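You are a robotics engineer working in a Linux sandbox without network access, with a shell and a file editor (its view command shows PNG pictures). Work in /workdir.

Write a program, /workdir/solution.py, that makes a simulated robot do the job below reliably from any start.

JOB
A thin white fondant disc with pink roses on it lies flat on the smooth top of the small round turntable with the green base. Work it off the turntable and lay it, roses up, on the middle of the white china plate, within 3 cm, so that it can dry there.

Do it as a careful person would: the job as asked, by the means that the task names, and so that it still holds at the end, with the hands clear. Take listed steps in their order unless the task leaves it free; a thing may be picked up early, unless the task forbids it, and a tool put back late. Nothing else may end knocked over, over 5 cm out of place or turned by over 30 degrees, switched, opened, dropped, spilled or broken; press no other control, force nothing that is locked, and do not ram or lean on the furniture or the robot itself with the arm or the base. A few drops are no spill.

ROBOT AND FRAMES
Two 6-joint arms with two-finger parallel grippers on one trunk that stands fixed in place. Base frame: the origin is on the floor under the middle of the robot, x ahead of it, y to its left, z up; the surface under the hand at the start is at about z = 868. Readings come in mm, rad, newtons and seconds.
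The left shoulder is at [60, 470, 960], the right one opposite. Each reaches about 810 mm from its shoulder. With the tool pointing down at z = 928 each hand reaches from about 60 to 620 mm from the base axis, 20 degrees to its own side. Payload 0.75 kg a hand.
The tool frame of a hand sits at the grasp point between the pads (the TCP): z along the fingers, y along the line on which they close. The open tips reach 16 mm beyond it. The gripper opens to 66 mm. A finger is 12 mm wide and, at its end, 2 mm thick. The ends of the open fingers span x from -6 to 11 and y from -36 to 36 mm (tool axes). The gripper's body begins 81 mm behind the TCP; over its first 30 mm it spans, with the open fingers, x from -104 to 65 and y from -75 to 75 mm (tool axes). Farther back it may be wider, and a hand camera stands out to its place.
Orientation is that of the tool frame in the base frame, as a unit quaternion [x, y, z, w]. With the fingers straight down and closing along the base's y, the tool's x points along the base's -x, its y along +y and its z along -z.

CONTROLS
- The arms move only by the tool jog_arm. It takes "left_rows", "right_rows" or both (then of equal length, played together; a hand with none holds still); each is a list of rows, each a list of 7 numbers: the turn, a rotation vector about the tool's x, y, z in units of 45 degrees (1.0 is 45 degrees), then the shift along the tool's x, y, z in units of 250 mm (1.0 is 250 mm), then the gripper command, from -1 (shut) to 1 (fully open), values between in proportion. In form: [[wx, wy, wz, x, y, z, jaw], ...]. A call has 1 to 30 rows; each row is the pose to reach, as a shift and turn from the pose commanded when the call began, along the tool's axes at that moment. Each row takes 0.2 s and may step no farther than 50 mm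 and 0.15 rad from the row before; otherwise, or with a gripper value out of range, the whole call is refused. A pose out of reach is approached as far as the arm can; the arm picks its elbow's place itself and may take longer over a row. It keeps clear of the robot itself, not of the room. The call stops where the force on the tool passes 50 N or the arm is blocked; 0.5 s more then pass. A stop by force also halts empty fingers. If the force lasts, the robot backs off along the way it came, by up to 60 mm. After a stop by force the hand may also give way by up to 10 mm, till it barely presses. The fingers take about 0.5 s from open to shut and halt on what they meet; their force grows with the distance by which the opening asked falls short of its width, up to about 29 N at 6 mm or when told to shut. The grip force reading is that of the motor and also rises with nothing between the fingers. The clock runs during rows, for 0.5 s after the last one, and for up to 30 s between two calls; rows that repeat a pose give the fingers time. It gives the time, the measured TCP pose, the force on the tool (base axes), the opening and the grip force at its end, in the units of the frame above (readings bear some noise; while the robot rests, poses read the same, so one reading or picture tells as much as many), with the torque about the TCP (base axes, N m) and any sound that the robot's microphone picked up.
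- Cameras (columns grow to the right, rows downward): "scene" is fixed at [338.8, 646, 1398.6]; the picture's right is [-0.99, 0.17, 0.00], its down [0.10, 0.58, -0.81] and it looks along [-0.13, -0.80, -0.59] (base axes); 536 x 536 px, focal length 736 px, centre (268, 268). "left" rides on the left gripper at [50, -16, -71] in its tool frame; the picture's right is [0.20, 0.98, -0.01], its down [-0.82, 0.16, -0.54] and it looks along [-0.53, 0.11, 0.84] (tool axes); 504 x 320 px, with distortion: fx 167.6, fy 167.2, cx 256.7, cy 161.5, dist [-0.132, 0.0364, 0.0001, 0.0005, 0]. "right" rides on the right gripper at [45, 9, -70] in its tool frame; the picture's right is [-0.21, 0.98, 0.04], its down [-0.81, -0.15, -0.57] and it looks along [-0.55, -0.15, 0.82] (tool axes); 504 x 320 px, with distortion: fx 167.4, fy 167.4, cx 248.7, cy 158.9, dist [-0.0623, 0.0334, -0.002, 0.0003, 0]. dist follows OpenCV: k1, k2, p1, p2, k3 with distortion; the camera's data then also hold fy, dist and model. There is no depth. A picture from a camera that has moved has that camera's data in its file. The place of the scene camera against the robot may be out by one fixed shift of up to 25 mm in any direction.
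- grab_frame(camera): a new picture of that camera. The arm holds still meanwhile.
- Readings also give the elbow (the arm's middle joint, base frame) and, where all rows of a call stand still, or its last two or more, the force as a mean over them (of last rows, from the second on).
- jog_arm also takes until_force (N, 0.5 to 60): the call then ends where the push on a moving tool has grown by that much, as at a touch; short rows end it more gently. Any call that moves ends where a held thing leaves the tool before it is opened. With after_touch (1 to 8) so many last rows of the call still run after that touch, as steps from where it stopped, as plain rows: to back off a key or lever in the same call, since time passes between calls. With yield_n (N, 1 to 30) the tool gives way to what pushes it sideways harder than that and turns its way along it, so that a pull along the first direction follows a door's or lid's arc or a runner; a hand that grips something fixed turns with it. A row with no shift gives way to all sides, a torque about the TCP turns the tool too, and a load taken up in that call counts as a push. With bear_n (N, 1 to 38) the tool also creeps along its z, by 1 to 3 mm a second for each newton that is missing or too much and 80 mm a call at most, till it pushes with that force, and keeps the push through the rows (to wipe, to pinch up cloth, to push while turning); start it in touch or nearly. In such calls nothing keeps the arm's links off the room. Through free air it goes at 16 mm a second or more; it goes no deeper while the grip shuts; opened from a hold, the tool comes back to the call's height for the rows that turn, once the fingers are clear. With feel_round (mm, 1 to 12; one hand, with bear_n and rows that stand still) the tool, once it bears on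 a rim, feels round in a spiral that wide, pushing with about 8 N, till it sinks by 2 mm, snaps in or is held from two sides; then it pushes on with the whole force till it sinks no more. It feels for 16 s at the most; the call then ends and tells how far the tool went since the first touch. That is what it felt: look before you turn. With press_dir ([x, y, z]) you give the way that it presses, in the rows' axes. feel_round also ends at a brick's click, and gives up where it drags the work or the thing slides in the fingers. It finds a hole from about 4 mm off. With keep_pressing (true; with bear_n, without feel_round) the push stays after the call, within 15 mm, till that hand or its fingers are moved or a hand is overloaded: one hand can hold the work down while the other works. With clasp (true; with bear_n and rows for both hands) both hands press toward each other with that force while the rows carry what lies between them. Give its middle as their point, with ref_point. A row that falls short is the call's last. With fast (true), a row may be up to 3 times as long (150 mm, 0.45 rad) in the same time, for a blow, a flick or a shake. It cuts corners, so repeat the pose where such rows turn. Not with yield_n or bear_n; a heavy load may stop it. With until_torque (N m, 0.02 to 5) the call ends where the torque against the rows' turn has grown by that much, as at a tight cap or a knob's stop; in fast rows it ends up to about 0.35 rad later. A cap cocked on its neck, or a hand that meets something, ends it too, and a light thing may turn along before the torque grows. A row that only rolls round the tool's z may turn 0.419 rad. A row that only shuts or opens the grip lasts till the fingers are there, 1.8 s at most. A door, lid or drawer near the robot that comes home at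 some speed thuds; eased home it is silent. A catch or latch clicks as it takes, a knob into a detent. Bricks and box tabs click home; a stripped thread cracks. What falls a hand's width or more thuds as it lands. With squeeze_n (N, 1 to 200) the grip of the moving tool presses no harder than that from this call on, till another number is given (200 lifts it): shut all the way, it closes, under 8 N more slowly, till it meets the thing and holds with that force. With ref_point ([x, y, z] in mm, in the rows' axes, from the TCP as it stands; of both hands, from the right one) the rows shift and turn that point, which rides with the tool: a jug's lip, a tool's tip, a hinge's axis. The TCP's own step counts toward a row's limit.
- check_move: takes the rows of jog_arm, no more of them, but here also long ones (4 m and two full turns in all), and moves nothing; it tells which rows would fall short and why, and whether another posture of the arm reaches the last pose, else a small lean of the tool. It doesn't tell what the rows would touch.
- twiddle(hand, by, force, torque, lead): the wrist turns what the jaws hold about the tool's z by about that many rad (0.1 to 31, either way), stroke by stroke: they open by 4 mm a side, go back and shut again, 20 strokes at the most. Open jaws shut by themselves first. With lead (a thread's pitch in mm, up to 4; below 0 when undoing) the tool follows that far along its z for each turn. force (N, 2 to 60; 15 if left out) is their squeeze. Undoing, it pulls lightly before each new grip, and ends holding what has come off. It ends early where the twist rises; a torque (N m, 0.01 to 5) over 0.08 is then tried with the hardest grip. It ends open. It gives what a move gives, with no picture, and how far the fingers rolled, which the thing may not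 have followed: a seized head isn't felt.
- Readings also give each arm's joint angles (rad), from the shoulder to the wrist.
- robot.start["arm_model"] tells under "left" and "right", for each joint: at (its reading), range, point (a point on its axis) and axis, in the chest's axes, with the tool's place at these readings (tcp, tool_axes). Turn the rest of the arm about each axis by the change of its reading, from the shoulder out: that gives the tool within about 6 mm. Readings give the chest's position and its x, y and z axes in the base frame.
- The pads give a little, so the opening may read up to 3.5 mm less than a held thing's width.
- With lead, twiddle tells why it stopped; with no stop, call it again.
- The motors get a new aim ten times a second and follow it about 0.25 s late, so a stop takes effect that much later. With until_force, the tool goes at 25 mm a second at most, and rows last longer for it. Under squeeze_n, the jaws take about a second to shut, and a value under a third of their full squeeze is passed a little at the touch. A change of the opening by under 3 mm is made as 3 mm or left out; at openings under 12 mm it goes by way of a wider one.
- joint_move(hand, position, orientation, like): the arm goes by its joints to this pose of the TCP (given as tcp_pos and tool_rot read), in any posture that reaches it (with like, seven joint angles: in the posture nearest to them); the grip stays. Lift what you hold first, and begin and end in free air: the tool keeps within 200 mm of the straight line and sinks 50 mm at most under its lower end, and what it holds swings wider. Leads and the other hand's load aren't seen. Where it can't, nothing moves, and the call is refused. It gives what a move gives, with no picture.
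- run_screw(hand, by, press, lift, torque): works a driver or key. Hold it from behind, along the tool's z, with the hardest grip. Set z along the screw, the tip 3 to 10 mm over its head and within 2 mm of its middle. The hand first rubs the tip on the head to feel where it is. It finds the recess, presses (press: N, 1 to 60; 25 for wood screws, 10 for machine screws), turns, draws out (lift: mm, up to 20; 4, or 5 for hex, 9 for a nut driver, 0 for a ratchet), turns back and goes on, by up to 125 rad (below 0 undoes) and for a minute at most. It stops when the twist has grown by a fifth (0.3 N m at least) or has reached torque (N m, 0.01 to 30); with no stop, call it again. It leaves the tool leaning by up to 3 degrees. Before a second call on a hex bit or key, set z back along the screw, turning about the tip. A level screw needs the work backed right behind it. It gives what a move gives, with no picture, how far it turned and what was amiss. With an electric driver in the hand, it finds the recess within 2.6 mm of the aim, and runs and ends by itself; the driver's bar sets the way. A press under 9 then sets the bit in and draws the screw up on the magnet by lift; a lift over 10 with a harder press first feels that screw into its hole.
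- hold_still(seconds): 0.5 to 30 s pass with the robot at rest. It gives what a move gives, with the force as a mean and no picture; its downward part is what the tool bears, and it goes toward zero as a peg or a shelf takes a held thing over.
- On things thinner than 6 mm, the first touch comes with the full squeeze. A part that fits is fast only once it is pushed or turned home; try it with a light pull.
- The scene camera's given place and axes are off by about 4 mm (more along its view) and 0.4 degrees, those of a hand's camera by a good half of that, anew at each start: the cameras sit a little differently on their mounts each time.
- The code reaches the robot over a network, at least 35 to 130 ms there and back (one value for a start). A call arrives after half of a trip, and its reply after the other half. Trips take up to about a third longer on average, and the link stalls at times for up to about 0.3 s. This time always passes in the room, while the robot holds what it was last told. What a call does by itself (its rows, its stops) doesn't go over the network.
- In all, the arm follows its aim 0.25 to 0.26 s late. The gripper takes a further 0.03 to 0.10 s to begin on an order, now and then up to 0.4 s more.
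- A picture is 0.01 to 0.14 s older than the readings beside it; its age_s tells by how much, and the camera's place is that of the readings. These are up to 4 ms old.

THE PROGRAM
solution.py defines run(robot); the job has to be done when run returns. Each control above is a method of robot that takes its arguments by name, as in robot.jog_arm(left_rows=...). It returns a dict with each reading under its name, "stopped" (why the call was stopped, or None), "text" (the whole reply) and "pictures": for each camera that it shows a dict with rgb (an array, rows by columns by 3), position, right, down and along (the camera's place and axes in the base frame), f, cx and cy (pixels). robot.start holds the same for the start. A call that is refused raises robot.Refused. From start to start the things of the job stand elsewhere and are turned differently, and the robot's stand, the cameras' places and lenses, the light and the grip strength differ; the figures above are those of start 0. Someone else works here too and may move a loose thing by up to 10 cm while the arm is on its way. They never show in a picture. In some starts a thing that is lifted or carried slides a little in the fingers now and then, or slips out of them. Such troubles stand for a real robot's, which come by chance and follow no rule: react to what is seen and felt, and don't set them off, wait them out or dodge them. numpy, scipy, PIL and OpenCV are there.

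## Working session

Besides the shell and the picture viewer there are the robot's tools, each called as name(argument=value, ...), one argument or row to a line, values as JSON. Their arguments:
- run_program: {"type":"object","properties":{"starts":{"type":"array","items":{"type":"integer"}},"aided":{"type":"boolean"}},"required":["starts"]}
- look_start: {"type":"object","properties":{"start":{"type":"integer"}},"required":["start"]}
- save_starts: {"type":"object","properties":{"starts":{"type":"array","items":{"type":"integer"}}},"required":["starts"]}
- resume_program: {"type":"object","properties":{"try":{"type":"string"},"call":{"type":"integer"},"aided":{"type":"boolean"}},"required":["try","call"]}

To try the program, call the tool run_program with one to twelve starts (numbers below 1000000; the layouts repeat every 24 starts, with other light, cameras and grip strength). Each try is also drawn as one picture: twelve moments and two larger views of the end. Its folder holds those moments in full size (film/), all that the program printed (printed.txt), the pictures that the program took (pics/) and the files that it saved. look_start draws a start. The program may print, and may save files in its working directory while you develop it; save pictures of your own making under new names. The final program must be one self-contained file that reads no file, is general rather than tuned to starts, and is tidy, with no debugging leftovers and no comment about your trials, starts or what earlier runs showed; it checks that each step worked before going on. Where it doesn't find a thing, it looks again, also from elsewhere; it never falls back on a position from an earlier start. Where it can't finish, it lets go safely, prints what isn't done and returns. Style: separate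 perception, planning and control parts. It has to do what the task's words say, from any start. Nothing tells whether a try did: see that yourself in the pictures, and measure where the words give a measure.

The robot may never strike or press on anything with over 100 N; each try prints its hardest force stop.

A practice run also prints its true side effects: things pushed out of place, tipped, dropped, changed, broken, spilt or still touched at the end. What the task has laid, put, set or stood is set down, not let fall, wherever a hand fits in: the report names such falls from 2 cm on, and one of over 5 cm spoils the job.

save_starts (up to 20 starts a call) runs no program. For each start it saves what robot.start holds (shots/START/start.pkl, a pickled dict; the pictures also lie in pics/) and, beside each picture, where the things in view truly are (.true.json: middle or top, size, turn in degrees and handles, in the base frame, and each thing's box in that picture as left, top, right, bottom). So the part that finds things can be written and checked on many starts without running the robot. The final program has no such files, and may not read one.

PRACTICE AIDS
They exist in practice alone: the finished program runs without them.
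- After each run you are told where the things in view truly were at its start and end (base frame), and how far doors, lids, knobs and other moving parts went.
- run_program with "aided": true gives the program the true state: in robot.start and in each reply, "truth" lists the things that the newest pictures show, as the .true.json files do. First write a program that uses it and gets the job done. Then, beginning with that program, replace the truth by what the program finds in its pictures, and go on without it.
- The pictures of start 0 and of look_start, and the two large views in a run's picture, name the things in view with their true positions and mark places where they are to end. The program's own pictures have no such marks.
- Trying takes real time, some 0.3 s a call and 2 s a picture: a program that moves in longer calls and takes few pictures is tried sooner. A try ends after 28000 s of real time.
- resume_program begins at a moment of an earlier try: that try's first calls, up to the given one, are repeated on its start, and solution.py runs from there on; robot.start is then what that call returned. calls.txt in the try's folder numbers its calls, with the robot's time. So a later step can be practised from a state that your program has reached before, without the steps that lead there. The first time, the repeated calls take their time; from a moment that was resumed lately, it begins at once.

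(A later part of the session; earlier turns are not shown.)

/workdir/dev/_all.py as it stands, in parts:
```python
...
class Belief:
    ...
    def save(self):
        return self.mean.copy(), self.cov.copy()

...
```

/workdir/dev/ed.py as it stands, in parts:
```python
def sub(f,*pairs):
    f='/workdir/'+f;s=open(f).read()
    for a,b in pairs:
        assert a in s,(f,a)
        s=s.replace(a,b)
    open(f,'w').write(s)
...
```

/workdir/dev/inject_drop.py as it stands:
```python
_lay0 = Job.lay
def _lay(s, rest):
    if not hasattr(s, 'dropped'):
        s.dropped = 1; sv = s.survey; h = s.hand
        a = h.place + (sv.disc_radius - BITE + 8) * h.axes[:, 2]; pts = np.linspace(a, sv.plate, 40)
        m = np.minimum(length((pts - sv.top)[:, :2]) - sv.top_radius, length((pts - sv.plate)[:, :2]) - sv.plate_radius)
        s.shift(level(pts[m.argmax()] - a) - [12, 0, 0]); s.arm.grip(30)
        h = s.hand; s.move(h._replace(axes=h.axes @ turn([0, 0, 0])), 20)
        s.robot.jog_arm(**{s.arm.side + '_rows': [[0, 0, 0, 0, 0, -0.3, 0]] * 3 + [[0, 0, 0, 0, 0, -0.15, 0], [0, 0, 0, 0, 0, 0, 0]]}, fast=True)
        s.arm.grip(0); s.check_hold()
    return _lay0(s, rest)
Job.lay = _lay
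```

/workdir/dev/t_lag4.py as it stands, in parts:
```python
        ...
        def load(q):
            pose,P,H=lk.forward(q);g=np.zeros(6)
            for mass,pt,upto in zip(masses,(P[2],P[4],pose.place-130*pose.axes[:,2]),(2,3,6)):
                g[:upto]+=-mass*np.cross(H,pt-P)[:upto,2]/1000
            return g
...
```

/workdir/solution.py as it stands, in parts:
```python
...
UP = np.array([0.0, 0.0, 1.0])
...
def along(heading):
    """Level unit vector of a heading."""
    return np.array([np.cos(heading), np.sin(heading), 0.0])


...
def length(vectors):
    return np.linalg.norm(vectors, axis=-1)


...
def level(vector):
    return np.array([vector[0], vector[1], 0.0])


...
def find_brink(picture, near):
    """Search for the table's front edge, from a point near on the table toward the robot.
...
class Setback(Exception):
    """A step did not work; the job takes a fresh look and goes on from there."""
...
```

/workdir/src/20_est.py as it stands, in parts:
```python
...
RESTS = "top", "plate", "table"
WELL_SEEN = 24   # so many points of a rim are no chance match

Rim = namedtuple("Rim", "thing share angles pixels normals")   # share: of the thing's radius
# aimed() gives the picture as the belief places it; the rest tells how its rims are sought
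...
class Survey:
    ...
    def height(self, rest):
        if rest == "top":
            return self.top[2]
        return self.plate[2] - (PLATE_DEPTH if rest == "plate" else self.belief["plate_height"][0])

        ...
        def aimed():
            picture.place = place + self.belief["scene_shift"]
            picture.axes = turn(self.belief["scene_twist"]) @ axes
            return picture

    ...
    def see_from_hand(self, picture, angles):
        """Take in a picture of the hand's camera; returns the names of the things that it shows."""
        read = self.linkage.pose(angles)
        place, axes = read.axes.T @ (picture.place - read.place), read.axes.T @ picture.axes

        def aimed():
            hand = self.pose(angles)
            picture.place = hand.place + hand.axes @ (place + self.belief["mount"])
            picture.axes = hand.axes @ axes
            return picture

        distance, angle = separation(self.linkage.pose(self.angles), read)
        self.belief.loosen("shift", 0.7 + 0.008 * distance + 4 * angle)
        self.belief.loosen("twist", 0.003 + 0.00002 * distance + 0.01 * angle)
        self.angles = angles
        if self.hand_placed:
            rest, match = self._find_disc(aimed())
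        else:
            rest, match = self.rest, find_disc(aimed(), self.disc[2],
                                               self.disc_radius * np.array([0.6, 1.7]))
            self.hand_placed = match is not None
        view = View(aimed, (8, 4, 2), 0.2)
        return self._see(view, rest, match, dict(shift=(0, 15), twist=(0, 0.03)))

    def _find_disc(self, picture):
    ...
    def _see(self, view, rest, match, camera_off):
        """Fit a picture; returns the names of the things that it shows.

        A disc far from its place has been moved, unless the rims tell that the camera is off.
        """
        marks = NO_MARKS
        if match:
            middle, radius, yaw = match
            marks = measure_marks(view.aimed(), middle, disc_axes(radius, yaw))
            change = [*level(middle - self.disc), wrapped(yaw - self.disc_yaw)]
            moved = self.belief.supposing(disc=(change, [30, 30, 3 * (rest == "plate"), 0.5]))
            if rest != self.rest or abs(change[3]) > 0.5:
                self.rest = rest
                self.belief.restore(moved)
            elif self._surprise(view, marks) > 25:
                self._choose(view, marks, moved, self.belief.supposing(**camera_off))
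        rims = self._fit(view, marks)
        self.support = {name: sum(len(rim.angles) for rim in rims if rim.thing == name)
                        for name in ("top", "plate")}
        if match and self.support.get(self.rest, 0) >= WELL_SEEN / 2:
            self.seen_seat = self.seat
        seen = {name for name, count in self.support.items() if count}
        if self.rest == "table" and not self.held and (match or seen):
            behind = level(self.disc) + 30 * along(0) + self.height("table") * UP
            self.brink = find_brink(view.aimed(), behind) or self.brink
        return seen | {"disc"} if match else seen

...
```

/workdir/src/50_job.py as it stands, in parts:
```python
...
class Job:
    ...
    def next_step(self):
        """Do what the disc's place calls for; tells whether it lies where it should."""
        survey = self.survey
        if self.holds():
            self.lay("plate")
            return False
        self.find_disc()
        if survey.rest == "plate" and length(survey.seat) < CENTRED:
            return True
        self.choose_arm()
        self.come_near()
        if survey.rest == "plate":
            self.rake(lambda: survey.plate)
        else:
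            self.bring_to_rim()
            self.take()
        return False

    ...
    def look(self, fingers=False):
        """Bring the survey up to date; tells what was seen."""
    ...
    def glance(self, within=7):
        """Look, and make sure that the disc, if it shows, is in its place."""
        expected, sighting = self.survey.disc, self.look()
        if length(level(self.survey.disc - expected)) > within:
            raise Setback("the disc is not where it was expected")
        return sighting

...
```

```bash
cd /workdir && ls runs/031_start7/pics | sed -n '1,6p'; python3 - <<'E'
import pickle,numpy as np
L=pickle.load(open('runs/031_start7/log.pkl','rb'))
for i in (209,212,213,275,278,279,322,325,326):
    n,k,r=L[i]; print(i,n,list(r['pictures']) if r.get('pictures') else None,len(k.get('left_rows',[])),r['left_tcp_pos'],r['left_wrist_force'],r['left_finger_gap'],r['time_s'], r['text'][:100].replace('\n',' '))
E
grep -v plan_raking runs/031_start7/out.txt | sed -n '/^279/,$p' | cut -c1-170 | sed -n '1,5p;24,38p'
```

```text
000_left.json
000_left.png
000_right.json
000_right.png
000_scene.json
000_scene.png
209 jog_arm None 9 [268.4, -53.4, 862.7] [-0.9, -1.3, 4.8] 34.4 223.9 time_s: 223.9 left_tcp_pos: [268.4, -53.4, 862.7] left_tool_rot: [0.624, 0.647, 0.325, 0.294] left_w
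212 jog_arm None 14 [274.5, -53.1, 903.2] [-0.9, 4.1, -6.9] 34.4 227.9 time_s: 227.9 left_tcp_pos: [274.5, -53.1, 903.2] left_tool_rot: [0.62, 0.651, 0.326, 0.294] left_wr
213 jog_arm None 3 [274.7, -54.1, 904.8] [0.1, 3.6, -5.9] 0.0 230.9 time_s: 230.9 left_tcp_pos: [274.7, -54.1, 904.8] left_tool_rot: [0.619, 0.651, 0.324, 0.297] left_w
275 jog_arm None 8 [267.8, -54.4, 862.8] [-1.7, -2.1, 3.5] 33.8 301.7 time_s: 301.7 left_tcp_pos: [267.8, -54.4, 862.8] left_tool_rot: [0.619, 0.652, 0.324, 0.293] left_w
278 jog_arm None 14 [272.7, -54.3, 902.7] [1.1, -6.3, -8.3] 33.8 305.7 time_s: 305.7 left_tcp_pos: [272.7, -54.3, 902.7] left_tool_rot: [0.618, 0.652, 0.323, 0.296] left_w
279 jog_arm None 3 [273.2, -53.8, 905.4] [0.2, -6.2, -5.1] 0.0 308.7 time_s: 308.7 left_tcp_pos: [273.2, -53.8, 905.4] left_tool_rot: [0.616, 0.653, 0.324, 0.298] left_w
322 jog_arm None 8 [262.7, -67.7, 860.4] [-2.6, 3.4, 5.1] 34.0 358.9 time_s: 358.9 left_tcp_pos: [262.7, -67.7, 860.4] left_tool_rot: [0.641, -0.639, 0.313, -0.287] left
325 jog_arm None 14 [271.1, -65.7, 895.7] [-0.3, 2.1, -9.2] 34.0 362.9 time_s: 362.9 left_tcp_pos: [271.1, -65.7, 895.7] left_tool_rot: [-0.639, 0.642, -0.311, 0.288] left
326 jog_arm None 3 [272.0, -65.2, 898.5] [-1.6, 0.7, 0.4] 3.2 366.4 time_s: 366.4 left_tcp_pos: [272.0, -65.2, 898.5] left_tool_rot: [-0.639, 0.641, -0.309, 0.291] left
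279 grip 0 -> 0.0 18.0
Setback: the disc is not between the fingers
280 move back_off/shift [-155.   100.9    8.8] err [ 0.2  0.4 -1.6] gap 0.0
281 move back_off/shift [-154.8  101.3   65. ] err [-0.4 -0.6  0.3] gap 0.0
283 look find_disc      dpt table d [-108.7  103.3] oh0.7 tip116.2 corr [-0.2 -0.2  1.5] | m5 (47 40 0) (0 0 0) (47 40 0) | m5 (21 16 0) brink 137.1 1.4 ph20.1
308 move rake/shift     [-85.4 103.2  11.1] err [ 0.5 -1.  -1.1] gap 18.0
310 look take/watch     dpt table d [-129.2  102.3] oh22.6 tip57.9 corr [-0.8  0.7 -0.6] | m5 (47 40 0) | m10 (19 14 48) brink 134.0 2.3 ph20.1
    plan_grasp {'raked': True, 'tried': [Grasp(heading=np.float64(0.1280902934540029), pitch=np.float64(0.47123889803846897), flip=-1, bend=1), Grasp(heading=np.float64(0
312 move take/reach     [-154.1  101.3   41.4] err [-0.7  1.  -6.5] gap 18.0
313 grip 34.0 -> 34.0 0.1
315 look take/watch     dpt table d [-129.1  102.1] oh37.5 tip71.5 corr [ 0.6 -1.4 -0.9] | m5 (47 40 0) | m6 (27 18 0) brink 102.5 10.5 ph20.1
316 move take           [-165.   100.7   -8.6] err [-0.6  0.  -4.1] gap 34.0
318 look take           dpt table d [-129.1  102. ] oh20.6 tip24.9 corr [-0.2 -0.4  0.9] | m5 (47 40 0) | m6 (11 12 0) brink 136.5 2.0 ph20.1
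319 move take           [-165.   100.6  -47.6] err [-0.8  0.4 -1.3] gap 34.0
321 look take           dpt table d [-129.1  102. ] oh20.7 tip-12.8 corr [ 0.4  0.  -0.5] | m5 (48 40 0) | m5 (16 13 0) brink 135.9 2.3 ph20.1
322 move take           [-139.   101.6  -53.6] err [-1.  -0.6  1.2] gap 34.0
324 look take           dpt table d [-129.1  102.1] oh20.6 tip-15.6 corr [-0.5 -0.1  0.3] | m4 (49 40 0) | m9 (20 13 0) brink 136.4 2.0 ph20.1
325 move take           [-133.2  101.9  -14.3] err [ 0.4  1.1 -3.4] gap 34.0
326 grip 0 -> 3.2 6.7
327 move take           [-133.2  101.9   23.9] err [ 0.2  0.9 -2.2] gap 3.2
```

```bash
cd /workdir && cat dev/ed.py && cd dev && python3 - <<'E'
import os
from ed import sub
os.chdir('/workdir')
sub('src/20_est.py',
("""        if self.rest == "table" and not self.held and (match or seen):
            behind = level(self.disc) + 30 * along(0) + self.height("table") * UP
            self.brink = find_brink(view.aimed(), behind) or self.brink
""", ""),
("""        return self._see(view, rest, match, dict(shift=(0, 15), twist=(0, 0.03)))
""", """        seen = self._see(view, rest, match, dict(shift=(0, 15), twist=(0, 0.03)))
        if match and rest == "table" and aimed().place[2] > self.height(rest) + BRINK_VIEW:
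            behind = level(self.disc) + 30 * along(0) + self.height(rest) * UP
            self.brink = find_brink(aimed(), behind) or self.brink
        return seen
"""),
("""WELL_SEEN = 24   # so many points of a rim are no chance match
""", """WELL_SEEN = 24       # so many points of a rim are no chance match
BRINK_VIEW = 160.0   # the least height from which a hand's camera sees enough of the table's edge
"""))
E
cd /workdir && dev/build.sh dev "$(cat dev/inject_drop.py)" && grep -n BRINK_VIEW solution.py
```

```text
def sub(f,*pairs):
    f='/workdir/'+f;s=open(f).read()
    for a,b in pairs:
        assert a in s,(f,a)
        s=s.replace(a,b)
    open(f,'w').write(s)
def cut(f,a,b,new):
    f='/workdir/'+f;s=open(f).read();i=s.index(a);j=s.index(b,i) if b else len(s)
    open(f,'w').write(s[:i]+new+s[j:])
529:BRINK_VIEW = 160.0   # the least height from which a hand's camera sees enough of the table's edge
799:        if match and rest == "table" and aimed().place[2] > self.height(rest) + BRINK_VIEW:
```

run_program(
  starts=[7,21,2,1,5,9],
)

```text
start 7: the program ran to its end; ended at 205 s after 180 calls; force stops 0; side effects: none; picture: runs/032_start7/film.png
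truly, at the start (base frame, mm): pink rose topper middle [423.0, -139.0, 904.0], turned -149.0 degrees; side plate middle [410.0, 112.0, 862.0], turned 110.0 degrees; turntable plate middle [409.0, -160.0, 896.0], turned to 0.0 degrees (shut 0.0, open 360.0); icing turntable middle [409.0, -160.0, 871.0], turned -89.0 degrees; washing-up liquid middle [548.0, -419.0, 963.0], turned 113.0 degrees; green liner brush middle [602.0, -265.0, 856.0], turned -176.0 degrees; orange wash brush middle [608.0, -307.0, 856.0], turned -180.0 degrees; pink dusting brush middle [615.0, -350.0, 855.0], turned 176.0 degrees; purple paintbrush middle [624.0, -21.0, 855.0], turned -55.0 degrees; gold dust pan middle [683.0, -140.0, 858.0], turned -112.0 degrees; plain topper middle [696.0, -36.0, 854.0], turned -118.0 degrees; part-painted topper middle [638.0, 52.0, 854.0], turned -39.0 degrees
truly, at the end (base frame, mm): pink rose topper middle [326.0, -39.0, 854.0], turned -155.0 degrees; side plate middle [386.0, 63.0, 862.0], turned 93.0 degrees; turntable plate middle [409.0, -160.0, 896.0], turned to -5.4 degrees (shut 0.0, open 360.0); icing turntable middle [409.0, -160.0, 871.0], turned -89.0 degrees; purple paintbrush middle [624.0, -21.0, 855.0], turned -55.0 degrees; part-painted topper middle [638.0, 52.0, 854.0], turned -39.0 degrees; green liner brush middle [602.0, -265.0, 856.0], turned -176.0 degrees; gold dust pan middle [683.0, -140.0, 858.0], turned -112.0 degrees; plain topper middle [696.0, -36.0, 854.0], turned -118.0 degrees; orange wash brush middle [608.0, -307.0, 856.0], turned -180.0 degrees; pink lid middle [732.0, 40.0, 885.0], turned -121.0 degrees; gel colour pot middle [732.0, 40.0, 870.0], turned -121.0 degrees; washing-up liquid middle [548.0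, -419.0, 963.0], turned 113.0 degrees; pink dusting brush middle [615.0, -350.0, 855.0], turned 176.0 degrees; paint palette middle [689.0, 174.0, 859.0], turned -89.0 degrees
truly, parts that move: turntable plate turns from 0 (shut) to 360 (open) degrees: 0 at the start, -6.4 to 0 on the way, -5.4 at the end
Setback: the disc is not between the fingers
Setback: the disc did not go along with the fingertips
Setback: the hand cannot take the disc from the table to the plate
Setback: the hand cannot take the disc from the table to the plate
Setback: the hand cannot take the disc from the table to the plate
Setback: the hand cannot take the disc from the table to the plate
Setback: the hand cannot take the disc from the table to the plate
Not done: the disc is not on the middle of the plate

start 21: the program ran to its end; ended at 310 s after 240 calls; force stops 0; side effects: none; picture: runs/032_start21/film.png
truly, at the start (base frame, mm): pink rose topper middle [409.0, -130.0, 918.0], turned 167.0 degrees; side plate middle [401.0, 113.0, 876.0], turned 20.0 degrees; turntable plate middle [384.0, -140.0, 911.0], turned to 0.0 degrees (shut 0.0, open 360.0); icing turntable middle [384.0, -140.0, 885.0], turned -91.0 degrees; green liner brush middle [574.0, -254.0, 870.0], turned -178.0 degrees; orange wash brush middle [579.0, -297.0, 870.0], turned 178.0 degrees; purple paintbrush middle [607.0, -8.0, 869.0], turned -58.0 degrees; pink dusting brush middle [583.0, -341.0, 869.0], turned 174.0 degrees; part-painted topper middle [595.0, 89.0, 868.0], turned -91.0 degrees; plain topper middle [637.0, 23.0, 868.0], turned -91.0 degrees; gold dust pan middle [713.0, -189.0, 872.0], turned -97.0 degrees; yellow lid middle [737.0, -64.0, 900.0],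 turned -56.0 degrees
truly, at the end (base frame, mm): pink rose topper middle [341.0, -25.0, 868.0], turned 16.0 degrees; side plate middle [401.0, 113.0, 876.0], turned 20.0 degrees; turntable plate middle [384.0, -140.0, 911.0], turned to 6.2 degrees (shut 0.0, open 360.0); icing turntable middle [384.0, -140.0, 885.0], turned -91.0 degrees; part-painted topper middle [595.0, 89.0, 868.0], turned -91.0 degrees; purple paintbrush middle [607.0, -8.0, 869.0], turned -58.0 degrees; plain topper middle [637.0, 23.0, 868.0], turned -91.0 degrees; pink lid middle [723.0, 37.0, 900.0], turned -70.0 degrees; paint palette middle [684.0, 198.0, 873.0], turned -104.0 degrees; green liner brush middle [574.0, -254.0, 870.0], turned -178.0 degrees; gel colour pot middle [723.0, 37.0, 884.0], turned -70.0 degrees; yellow lid middle [737.0, -64.0, 900.0], turned -56.0 degrees; gel colour pot middle [737.0, -64.0, 884.0], turned -56.0 degrees
truly, parts that move: turntable plate turns from 0 (shut) to 360 (open) degrees: 0 at the start, 0 to 7.1 on the way, 6.2 at the end; window handle turns from 0 (shut) to 90 (open) degrees: 0 at the start, 0 to 0 on the way, 0 at the end
Setback: the disc is not between the fingers
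Setback: the disc and what it lies on are not to be seen
Setback: the disc and what it lies on are not to be seen
Setback: the disc and what it lies on are not to be seen
Not done: the disc is not on the middle of the plate

start 2: the program ran to its end; ended at 219 s after 199 calls; force stops 0; side effects: none; picture: runs/032_start2/film.png
truly, at the start (base frame, mm): pink rose topper middle [437.0, -146.0, 890.0], turned 100.0 degrees; side plate middle [437.0, 141.0, 848.0], turned -73.0 degrees; turntable plate middle [434.0, -100.0, 882.0], turned to 0.0 degrees (shut 0.0, open 360.0); icing turntable middle [434.0, -100.0, 857.0], turned -84.0 degrees; green liner brush middle [632.0, -189.0, 842.0], turned -171.0 degrees; orange wash brush middle [641.0, -231.0, 842.0], turned -175.0 degrees; pink dusting brush middle [650.0, -272.0, 842.0], turned -179.0 degrees; washing-up liquid middle [514.0, -476.0, 948.0], turned 94.0 degrees; purple paintbrush middle [636.0, 53.0, 842.0], turned -51.0 degrees; part-painted topper middle [614.0, 145.0, 841.0], turned -84.0 degrees; gold dust pan middle [702.0, -93.0, 845.0], turned -39.0 degrees
truly, at the end (base frame, mm): pink rose topper middle [437.0, 144.0, 847.0], turned 146.0 degrees; side plate middle [437.0, 141.0, 848.0], turned -73.0 degrees; turntable plate middle [434.0, -100.0, 882.0], turned to -4.8 degrees (shut 0.0, open 360.0); icing turntable middle [434.0, -100.0, 857.0], turned -84.0 degrees; part-painted topper middle [614.0, 145.0, 841.0], turned -84.0 degrees; purple paintbrush middle [636.0, 53.0, 842.0], turned -51.0 degrees; plain topper middle [675.0, 73.0, 841.0], turned -70.0 degrees; paint palette middle [649.0, 273.0, 846.0], turned -66.0 degrees; pink lid middle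 [749.0, 84.0, 871.0], turned -60.0 degrees; gel colour pot middle [749.0, 84.0, 856.0], turned -60.0 degrees; gold dust pan middle [702.0, -93.0, 845.0], turned -39.0 degrees; white lid middle [750.0, 157.0, 871.0], turned -130.0 degrees; green liner brush middle [632.0, -189.0, 842.0], turned -171.0 degrees; gel colour pot middle [750.0, 157.0, 856.0], turned -130.0 degrees; blue lid middle [769.0, 241.0, 871.0], turned -78.0 degrees; gel colour pot middle [769.0, 241.0, 856.0], turned -78.0 degrees
truly, parts that move: turntable plate turns from 0 (shut) to 360 (open) degrees: 0 at the start, -5.2 to 0.1 on the way, -4.8 at the end
Setback: the disc is not between the fingers
The disc lies on the middle of the plate.

start 1: the program ran to its end; ended at 145 s after 127 calls; force stops 0; side effects: none; picture: runs/032_start1/film.png
truly, at the start (base frame, mm): pink rose topper middle [403.0, -144.0, 930.0], turned -166.0 degrees; side plate middle [322.0, 71.0, 884.0], turned 164.0 degrees; turntable plate middle [364.0, -151.0, 922.0], turned to 0.0 degrees (shut 0.0, open 360.0); icing turntable middle [364.0, -151.0, 895.0], turned -92.0 degrees; part-painted topper middle [563.0, 113.0, 877.0], turned -73.0 degrees; green liner brush middle [572.0, -283.0, 879.0], turned -179.0 degrees; purple paintbrush middle [616.0, -10.0, 878.0], turned -59.0 degrees; orange wash brush middle [576.0, -332.0, 878.0], turned 177.0 degrees; plain topper middle [673.0, 28.0, 877.0], turned -106.0 degrees; pink dusting brush middle [580.0, -381.0, 878.0], turned 173.0 degrees; paint palette middle [696.0, 196.0, 882.0], turned -107.0 degrees; gold dust pan middle [704.0, -218.0, 881.0], turned -62.0 degrees
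truly, at the end (base frame, mm): pink rose topper middle [260.0, -86.0, 877.0], turned -155.0 degrees; side plate middle [322.0, 71.0, 884.0], turned 164.0 degrees; turntable plate middle [364.0, -151.0, 922.0], turned to 5.7 degrees (shut 0.0, open 360.0); icing turntable middle [364.0, -151.0, 895.0], turned -92.0 degrees; green liner brush middle [572.0, -283.0, 879.0], turned -179.0 degrees; part-painted topper middle [563.0, 113.0, 877.0], turned -73.0 degrees; purple paintbrush middle [616.0, -10.0, 878.0], turned -59.0 degrees; orange wash brush middle [576.0, -332.0, 878.0], turned 177.0 degrees
truly, parts that move: turntable plate turns from 0 (shut) to 360 (open) degrees: 0 at the start, -0.3 to 6 on the way, 5.7 at the end
Setback: the disc is not between the fingers
Setback: the hand cannot take the disc from the table to the plate
Setback: the hand cannot take the disc from the table to the plate
Setback: the hand cannot take the disc from the table to the plate
Setback: the hand cannot take the disc from the table to the plate
Setback: the hand cannot take the disc from the table to the plate
Not done: the disc is not on the middle of the plate

start 5: the program ran to its end; ended at 340 s after 270 calls; force stops 0; side effects: none; picture: runs/032_start5/film.png
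truly, at the start (base frame, mm): pink rose topper middle [525.0, -65.0, 979.0], turned -157.0 degrees; side plate middle [480.0, 136.0, 934.0], turned 107.0 degrees; turntable plate middle [504.0, -92.0, 971.0], turned to 0.0 degrees (shut 0.0, open 360.0); cupcake middle [649.0, -603.0, 955.0]; icing turntable middle [504.0, -92.0, 943.0], turned -94.0 degrees; cupcake middle [649.0, -510.0, 955.0]; cake board middle [698.0, -559.0, 925.0], turned -91.0 degrees; washing-up liquid middle [655.0, 256.0, 1043.0], turned -82.0 degrees
truly, at the end (base frame, mm): pink rose topper middle [456.0, 4.0, 936.0], turned 24.0 degrees; side plate middle [480.0, 136.0, 934.0], turned 107.0 degrees; turntable plate middle [504.0, -92.0, 971.0], turned to -3.2 degrees (shut 0.0, open 360.0); icing turntable middle [504.0, -92.0, 943.0], turned -93.0 degrees; washing-up liquid middle [655.0, 256.0, 1043.0], turned -82.0 degrees; part-painted topper middle [728.0, 157.0, 925.0], turned -78.0 degrees; purple paintbrush middle [751.0, 39.0, 927.0], turned -60.0 degrees; green liner brush middle [704.0, -224.0, 927.0], turned 179.0 degrees; plain topper middle [808.0, 92.0, 925.0], turned -139.0 degrees
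truly, parts that move: turntable plate turns from 0 (shut) to 360 (open) degrees: 0 at the start, -5.9 to 0 on the way, -3.2 at the end
Setback: the disc is not between the fingers
Setback: the disc and what it lies on are not to be seen
Setback: the disc and what it lies on are not to be seen
Setback: the disc and what it lies on are not to be seen
Not done: the disc is not on the middle of the plate

start 9: the program ran to its end; ended at 310 s after 258 calls; force stops 0; side effects: none; picture: runs/032_start9/film.png
truly, at the start (base frame, mm): pink rose topper middle [367.0, -111.0, 918.0], turned -61.0 degrees; side plate middle [414.0, 166.0, 879.0], turned 19.0 degrees; turntable plate middle [382.0, -81.0, 911.0], turned to 0.0 degrees (shut 0.0, open 360.0); icing turntable middle [382.0, -81.0, 887.0], turned -93.0 degrees; green liner brush middle [590.0, -217.0, 873.0], turned 180.0 degrees; orange wash brush middle [593.0, -266.0, 873.0], turned 176.0 degrees; part-painted topper middle [620.0, 172.0, 871.0], turned -82.0 degrees; purple paintbrush middle [637.0, 56.0, 873.0], turned -60.0 degrees; washing-up liquid middle [591.0, 399.0, 983.0], turned -75.0 degrees; gold dust pan middle [704.0, -137.0, 875.0], turned -140.0 degrees; plain topper middle [705.0, 111.0, 871.0], turned -78.0 degrees
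truly, at the end (base frame, mm): pink rose topper middle [383.0, 38.0, 882.0], turned -86.0 degrees; side plate middle [414.0, 166.0, 879.0], turned 20.0 degrees; turntable plate middle [382.0, -81.0, 911.0], turned to -2.5 degrees (shut 0.0, open 360.0); icing turntable middle [382.0, -81.0, 887.0], turned -93.0 degrees; part-painted topper middle [620.0, 172.0, 871.0], turned -82.0 degrees; purple paintbrush middle [637.0, 56.0, 873.0], turned -60.0 degrees; washing-up liquid middle [591.0, 399.0, 983.0], turned -75.0 degrees; plain topper middle [705.0, 111.0, 871.0], turned -78.0 degrees; green liner brush middle [590.0, -217.0, 873.0], turned 180.0 degrees; paint palette middle [736.0, 267.0, 876.0], turned -90.0 degrees
truly, parts that move: turntable plate turns from 0 (shut) to 360 (open) degrees: 0 at the start, -2.6 to 0 on the way, -2.5 at the end
Setback: the disc is not between the fingers
Setback: the disc and what it lies on are not to be seen
Setback: the disc and what it lies on are not to be seen
Setback: the disc and what it lies on are not to be seen
Not done: the disc is not on the middle of the plate
```

```bash
cd /workdir && grep -v plan_raking runs/032_start7/out.txt | sed -n '/table/,$p' | cut -c1-175 | head -48; cd dev; python3 - <<'E'
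from PIL import Image
ims=[Image.open(f'../runs/032_start{s}/film.png').crop((120,600,520,1000)) for s in (7,21,1,5,9,2)]
W=Image.new('RGB',(1200,800))
for i,m in enumerate(ims): W.paste(m,(i%3*400,i//3*400))
W.save('v.png')
E
```

```text
103 look find_disc      dpt table d [-81.  121.1] oh-99801.9 tip113.1 corr [ 1.3 -0.6 -1.4] | m5 (50 40 0) | m10 (12 12 10) 
104 move k_around/reach [-79.3  -8.2 165.8] err [-1.1  0.5 -2.8] gap 0.0
106 look r>/look_around dpt table d [-81.  120.8] oh-99801.9 tip210.3 corr [-0.8  1.  -1.3] | m5 (49 40 0) | m5 (33 32 78) 
107 move k_around/reach [-75.3   1.4 165.6] err [-1.2 -0.1  0.8] gap 0.0
109 look r>/look_around t   table d [-81.  120.8] oh-99801.9 tip214.3 corr [-1.2 -1.  -0.7] | m5 (48 40 0) | (0 51 88) 
110 move k_around/reach [-75.2 -18.  165.6] err [-0.8  0.2  0. ] gap 0.0
112 look r>/look_around dpt table d [-81.1 120.6] oh-26.5 tip214.7 corr [-0.6  1.4  0.4] | m5 (49 40 0) | m5 (24 34 86) brink 134.8 2.0 ph20.2
113 grip 66.0 -> 65.9 0.1
114 move k_around/reach [-82.3 120.6  57.2] err [1.  0.5 0.4] gap 65.9
116 look r>/look_around dpt table d [-81.5 120.7] oh-25.5 tip107.9 corr [ 1.9 -3.3  1.7] | m5 (49 40 0) | m10 (28 28 47) brink 134.8 1.7 ph20.4
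    plan_grasp {'raked': False} (2.97, (2, 41, -1, 1))
117 grip 18.887745618175344 -> 18.1 0.1
118 move ke/feel_ground [-37.2 122.1 -25.1] err [-0.   2.7  1.1] gap 18.1
120 look ke/feel_ground dt  table d [-81.5 120.8] oh-25.5 tip25.9 corr [ 0.4 -0.4  0.8] | (0 24 0) (57 24 0) (57 24 0) | m5 (0 10 29) brink 134.8 1.7 ph20.4
121 move ke/feel_ground [-37.2 122.1 -41.1] err [0.9 1.5 4.1] gap 18.2
123 look ke/feel_ground dt  table d [-81.6 120.8] oh-25.4 tip12.3 corr [-0.1 -0.2  0.2] | (0 26 0) | m5 (0 8 32) brink 134.8 1.7 ph20.4
126 look ke/feel_ground dt  table d [-82.7 119.2] oh-24.2 tip5.4 corr [ 0.1  0.2 -0. ] | (0 27 0) (0 27 0) (0 27 0) | m5 (0 0 16) brink 134.8 1.7 ph20.5
129 look ke/feel_ground dt  table d [-82.8 119. ] oh-24.0 tip5.2 corr [0.1 0.2 0.4] | (0 27 0) (0 27 0) (0 27 0) | m4 (0 0 17) brink 134.7 1.7 ph20.5
130 move l_ground/shift [-30.7 121.8 -27.4] err [0.4 2.  0.5] gap 18.1
131 move ng_to_rim/rake [-36.7 116.7 -26.2] err [ 0.3 -0.5  0.1] gap 18.1
133 look rake/watch     dt  table d [-81.7 116.7] oh-25.5 tip22.6 corr [-1.2  2.1  0.8] | (58 24 0) | m5 (0 8 25) brink 134.7 1.7 ph19.9
134 move ng_to_rim/rake [-37.4 118.  -39. ] err [-1.1  1.1  2.9] gap 17.8
136 look rake/watch     dt  table d [-82.  117.4] oh-25.3 tip12.9 corr [-0.3  0.8  1.1] | (26 25 0) (32 25 0) (26 25 0) | m6 (0 9 15) brink 134.7 1.7 ph19.9
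137 move ng_to_rim/rake [-37.7 118.7 -46.5] err [ 1.4 -0.   3.2] gap 18.1
139 look rake/watch     dt  table d [-82.3 117.6] oh-24.9 tip5.6 corr [-0.1  0.5  1.1] | (0 26 0) (0 26 0) (0 26 0) | m6 (0 0 22) brink 134.7 1.7 ph19.9
140 move rake/stroke    [-49.  118.6 -46.5] err [3.5 1.8 7.2] gap 18.0
142 look stroke/watch   dt  table d [-82.4 117.9] oh-24.8 tip8.6 corr [0.  0.8 0.2] | (0 26 0) (0 26 0) (0 26 0) | m8 (0 7 30) brink 134.6 1.7 ph19.9
143 move rake/stroke    [-60.1 118.6 -47.8] err [2.4 0.8 6.3] gap 18.0
145 look stroke/watch   dt  table d [-83.  118.5] oh-24.2 tip6.3 corr [-0.1  0.3  0. ] | (0 27 0) (0 27 0) (0 27 0) | m8 (0 9 27) brink 134.6 1.7 ph19.9
Setback: the disc did not go along with the fingertips
146 move back_off/shift [-64.4 119.2 -12.2] err [-0.1  1.2 -1. ] gap 18.1
147 move back_off/shift [-64.5 120.4  65. ] err [ 0.6 -0.2 -0.2] gap 18.1
149 look find_disc      dpt table d [-82.2 118.4] oh-23.0 tip110.8 corr [ 0.3  0.5 -1.8] | (0 40 0) (60 40 0) (60 40 0) | m9 (23 18 54) brink 133.2 1.4 ph20.0
150 grip 66.0 -> 65.8 0.0
151 move k_around/reach [-83.4 118.4  57.8] err [ 0.3 -0.8 -0.7] gap 65.8
153 look r>/look_around dpt table d [-82.1 117.6] oh-24.0 tip105.0 corr [ 0.2 -1.1 -0.2] | m3 (61 40 0) | m8 (33 27 47) brink 133.5 1.7 ph19.9
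    plan_grasp {'raked': False} (inf, None)
Setback: the hand cannot take the disc from the table to the plate
154 move back_off/shift [-82.9 116.4  65. ] err [-0.4  0.8  0.1] gap 65.8
157 look find_disc      dpt table d [-81.9 117.5] oh-25.0 tip286.8 corr [  3.8 -16.   -2.7] | m3 (60 40 0) | m5 (32 17 0) brink 133.7 2.0 ph19.9
158 move k_around/reach [-83.  118.1  57.7] err [-0.8  0.9  0.2] gap 66.0
160 look r>/look_around dpt table d [-81.8 117.6] oh-24.0 tip110.8 corr [-5.2  3.   5.1] | m3 (61 40 0) | m6 (44 25 27) brink 132.6 2.0 ph19.9
    plan_grasp {'raked': False} (inf, None)
Setback: the hand cannot take the disc from the table to the plate
163 look find_disc      dpt table d [-81.6 117.6] oh-24.9 tip289.5 corr [ 6.6 13.8 -0.9] | m3 (61 40 0) | m5 (25 23 0) brink 133.4 2.0 ph19.9
164 move k_around/reach [-82.9 117.6  57.5] err [-1.2 -0.3 -3.4] gap 65.8
166 look r>/look_around dpt table d [-81.8 117.8] oh-23.9 tip103.6 corr [ 0.8 -7.4  1.5] | m3 (59 40 0) | m8 (36 29 47) brink 133.8 1.4 ph19.9
    plan_grasp {'raked': False} (inf, None)
```

View /workdir/dev/v.png

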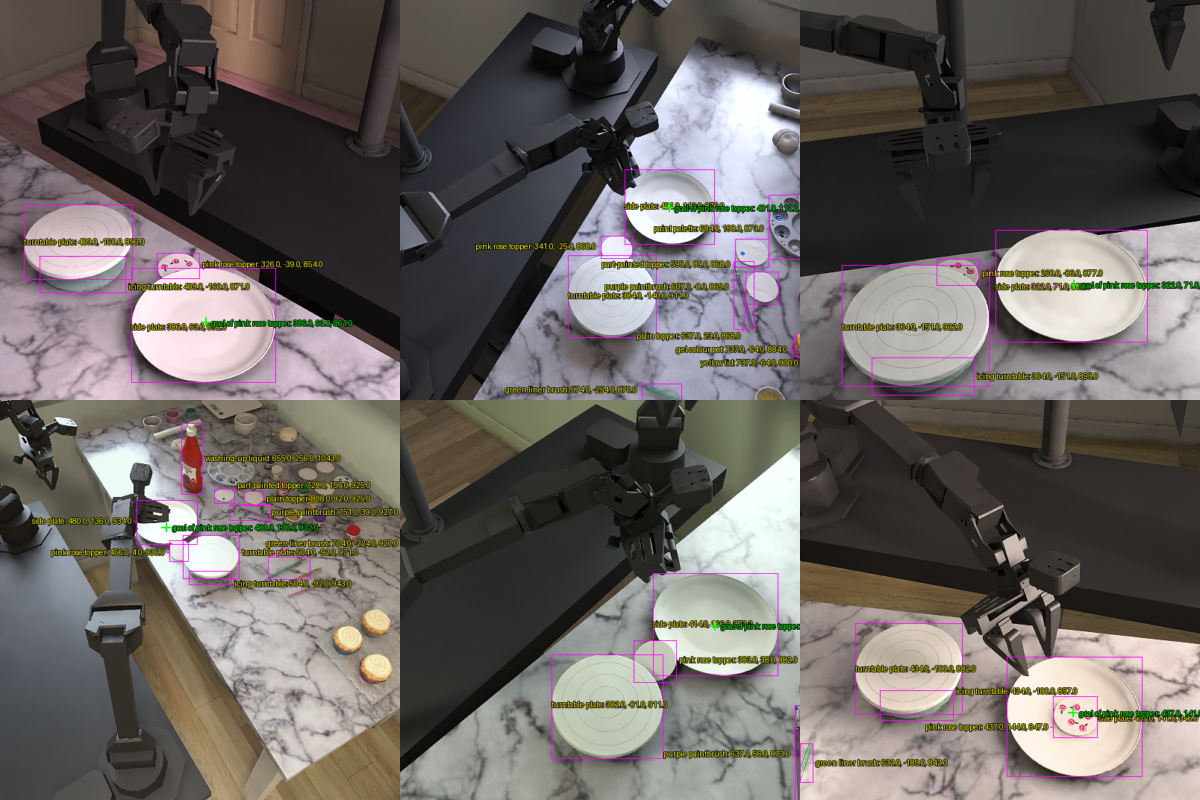

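```bash
cd /workdir/dev && python3 - <<'E'
from ed import sub
sub('src/50_job.py',
('''        expected, sighting = self.survey.disc, self.look()
        if length(level(self.survey.disc - expected)) > within:
            raise Setback("the disc is not where it was expected")
''','''        survey = self.survey
        disc, plate, sighting = survey.disc, survey.plate, self.look()
        if length(level(survey.disc - disc)) > within:
            raise Setback("the disc is not where it was expected")
        if survey.rest == "table" and length(survey.plate - plate) > within:
            raise Setback("the plate has been moved and may be in the fingers' way")
'''))
E
cd /workdir && dev/build.sh final && awk 'length>100' solution.py; wc -l solution.py; python3 -m pyflakes solution.py 2>&1 | head; python3 - <<'E'
import ast,re
s=open('/workdir/solution.py').read(); t=ast.parse(s)
names=set()
for n in ast.walk(t):
    if isinstance(n,(ast.FunctionDef,ast.ClassDef)): names.add(n.name)
for n in t.body:
    if isinstance(n,ast.Assign):
        for x in ast.walk(n.targets[0]):
            if isinstance(x,ast.Name): names.add(x.id)
print('unused',[n for n in names if len(re.findall(r'\b'+n+r'\b',s))<2])
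E
grep -n -i 'truth\|open(\|pickle\|print(\|imwrite' solution.py; cp solution.py /tmp/final_033.py; rm -rf /tmp/src_033; cp -r src /tmp/src_033
```

```text
1766 solution.py
python3.13: No module named pyflakes
unused ['run', '__getitem__']
1425:                print("Setback:", setback)
1764:        print("The disc lies on the middle of the plate.")
1766:        print("Not done:", setback)
```

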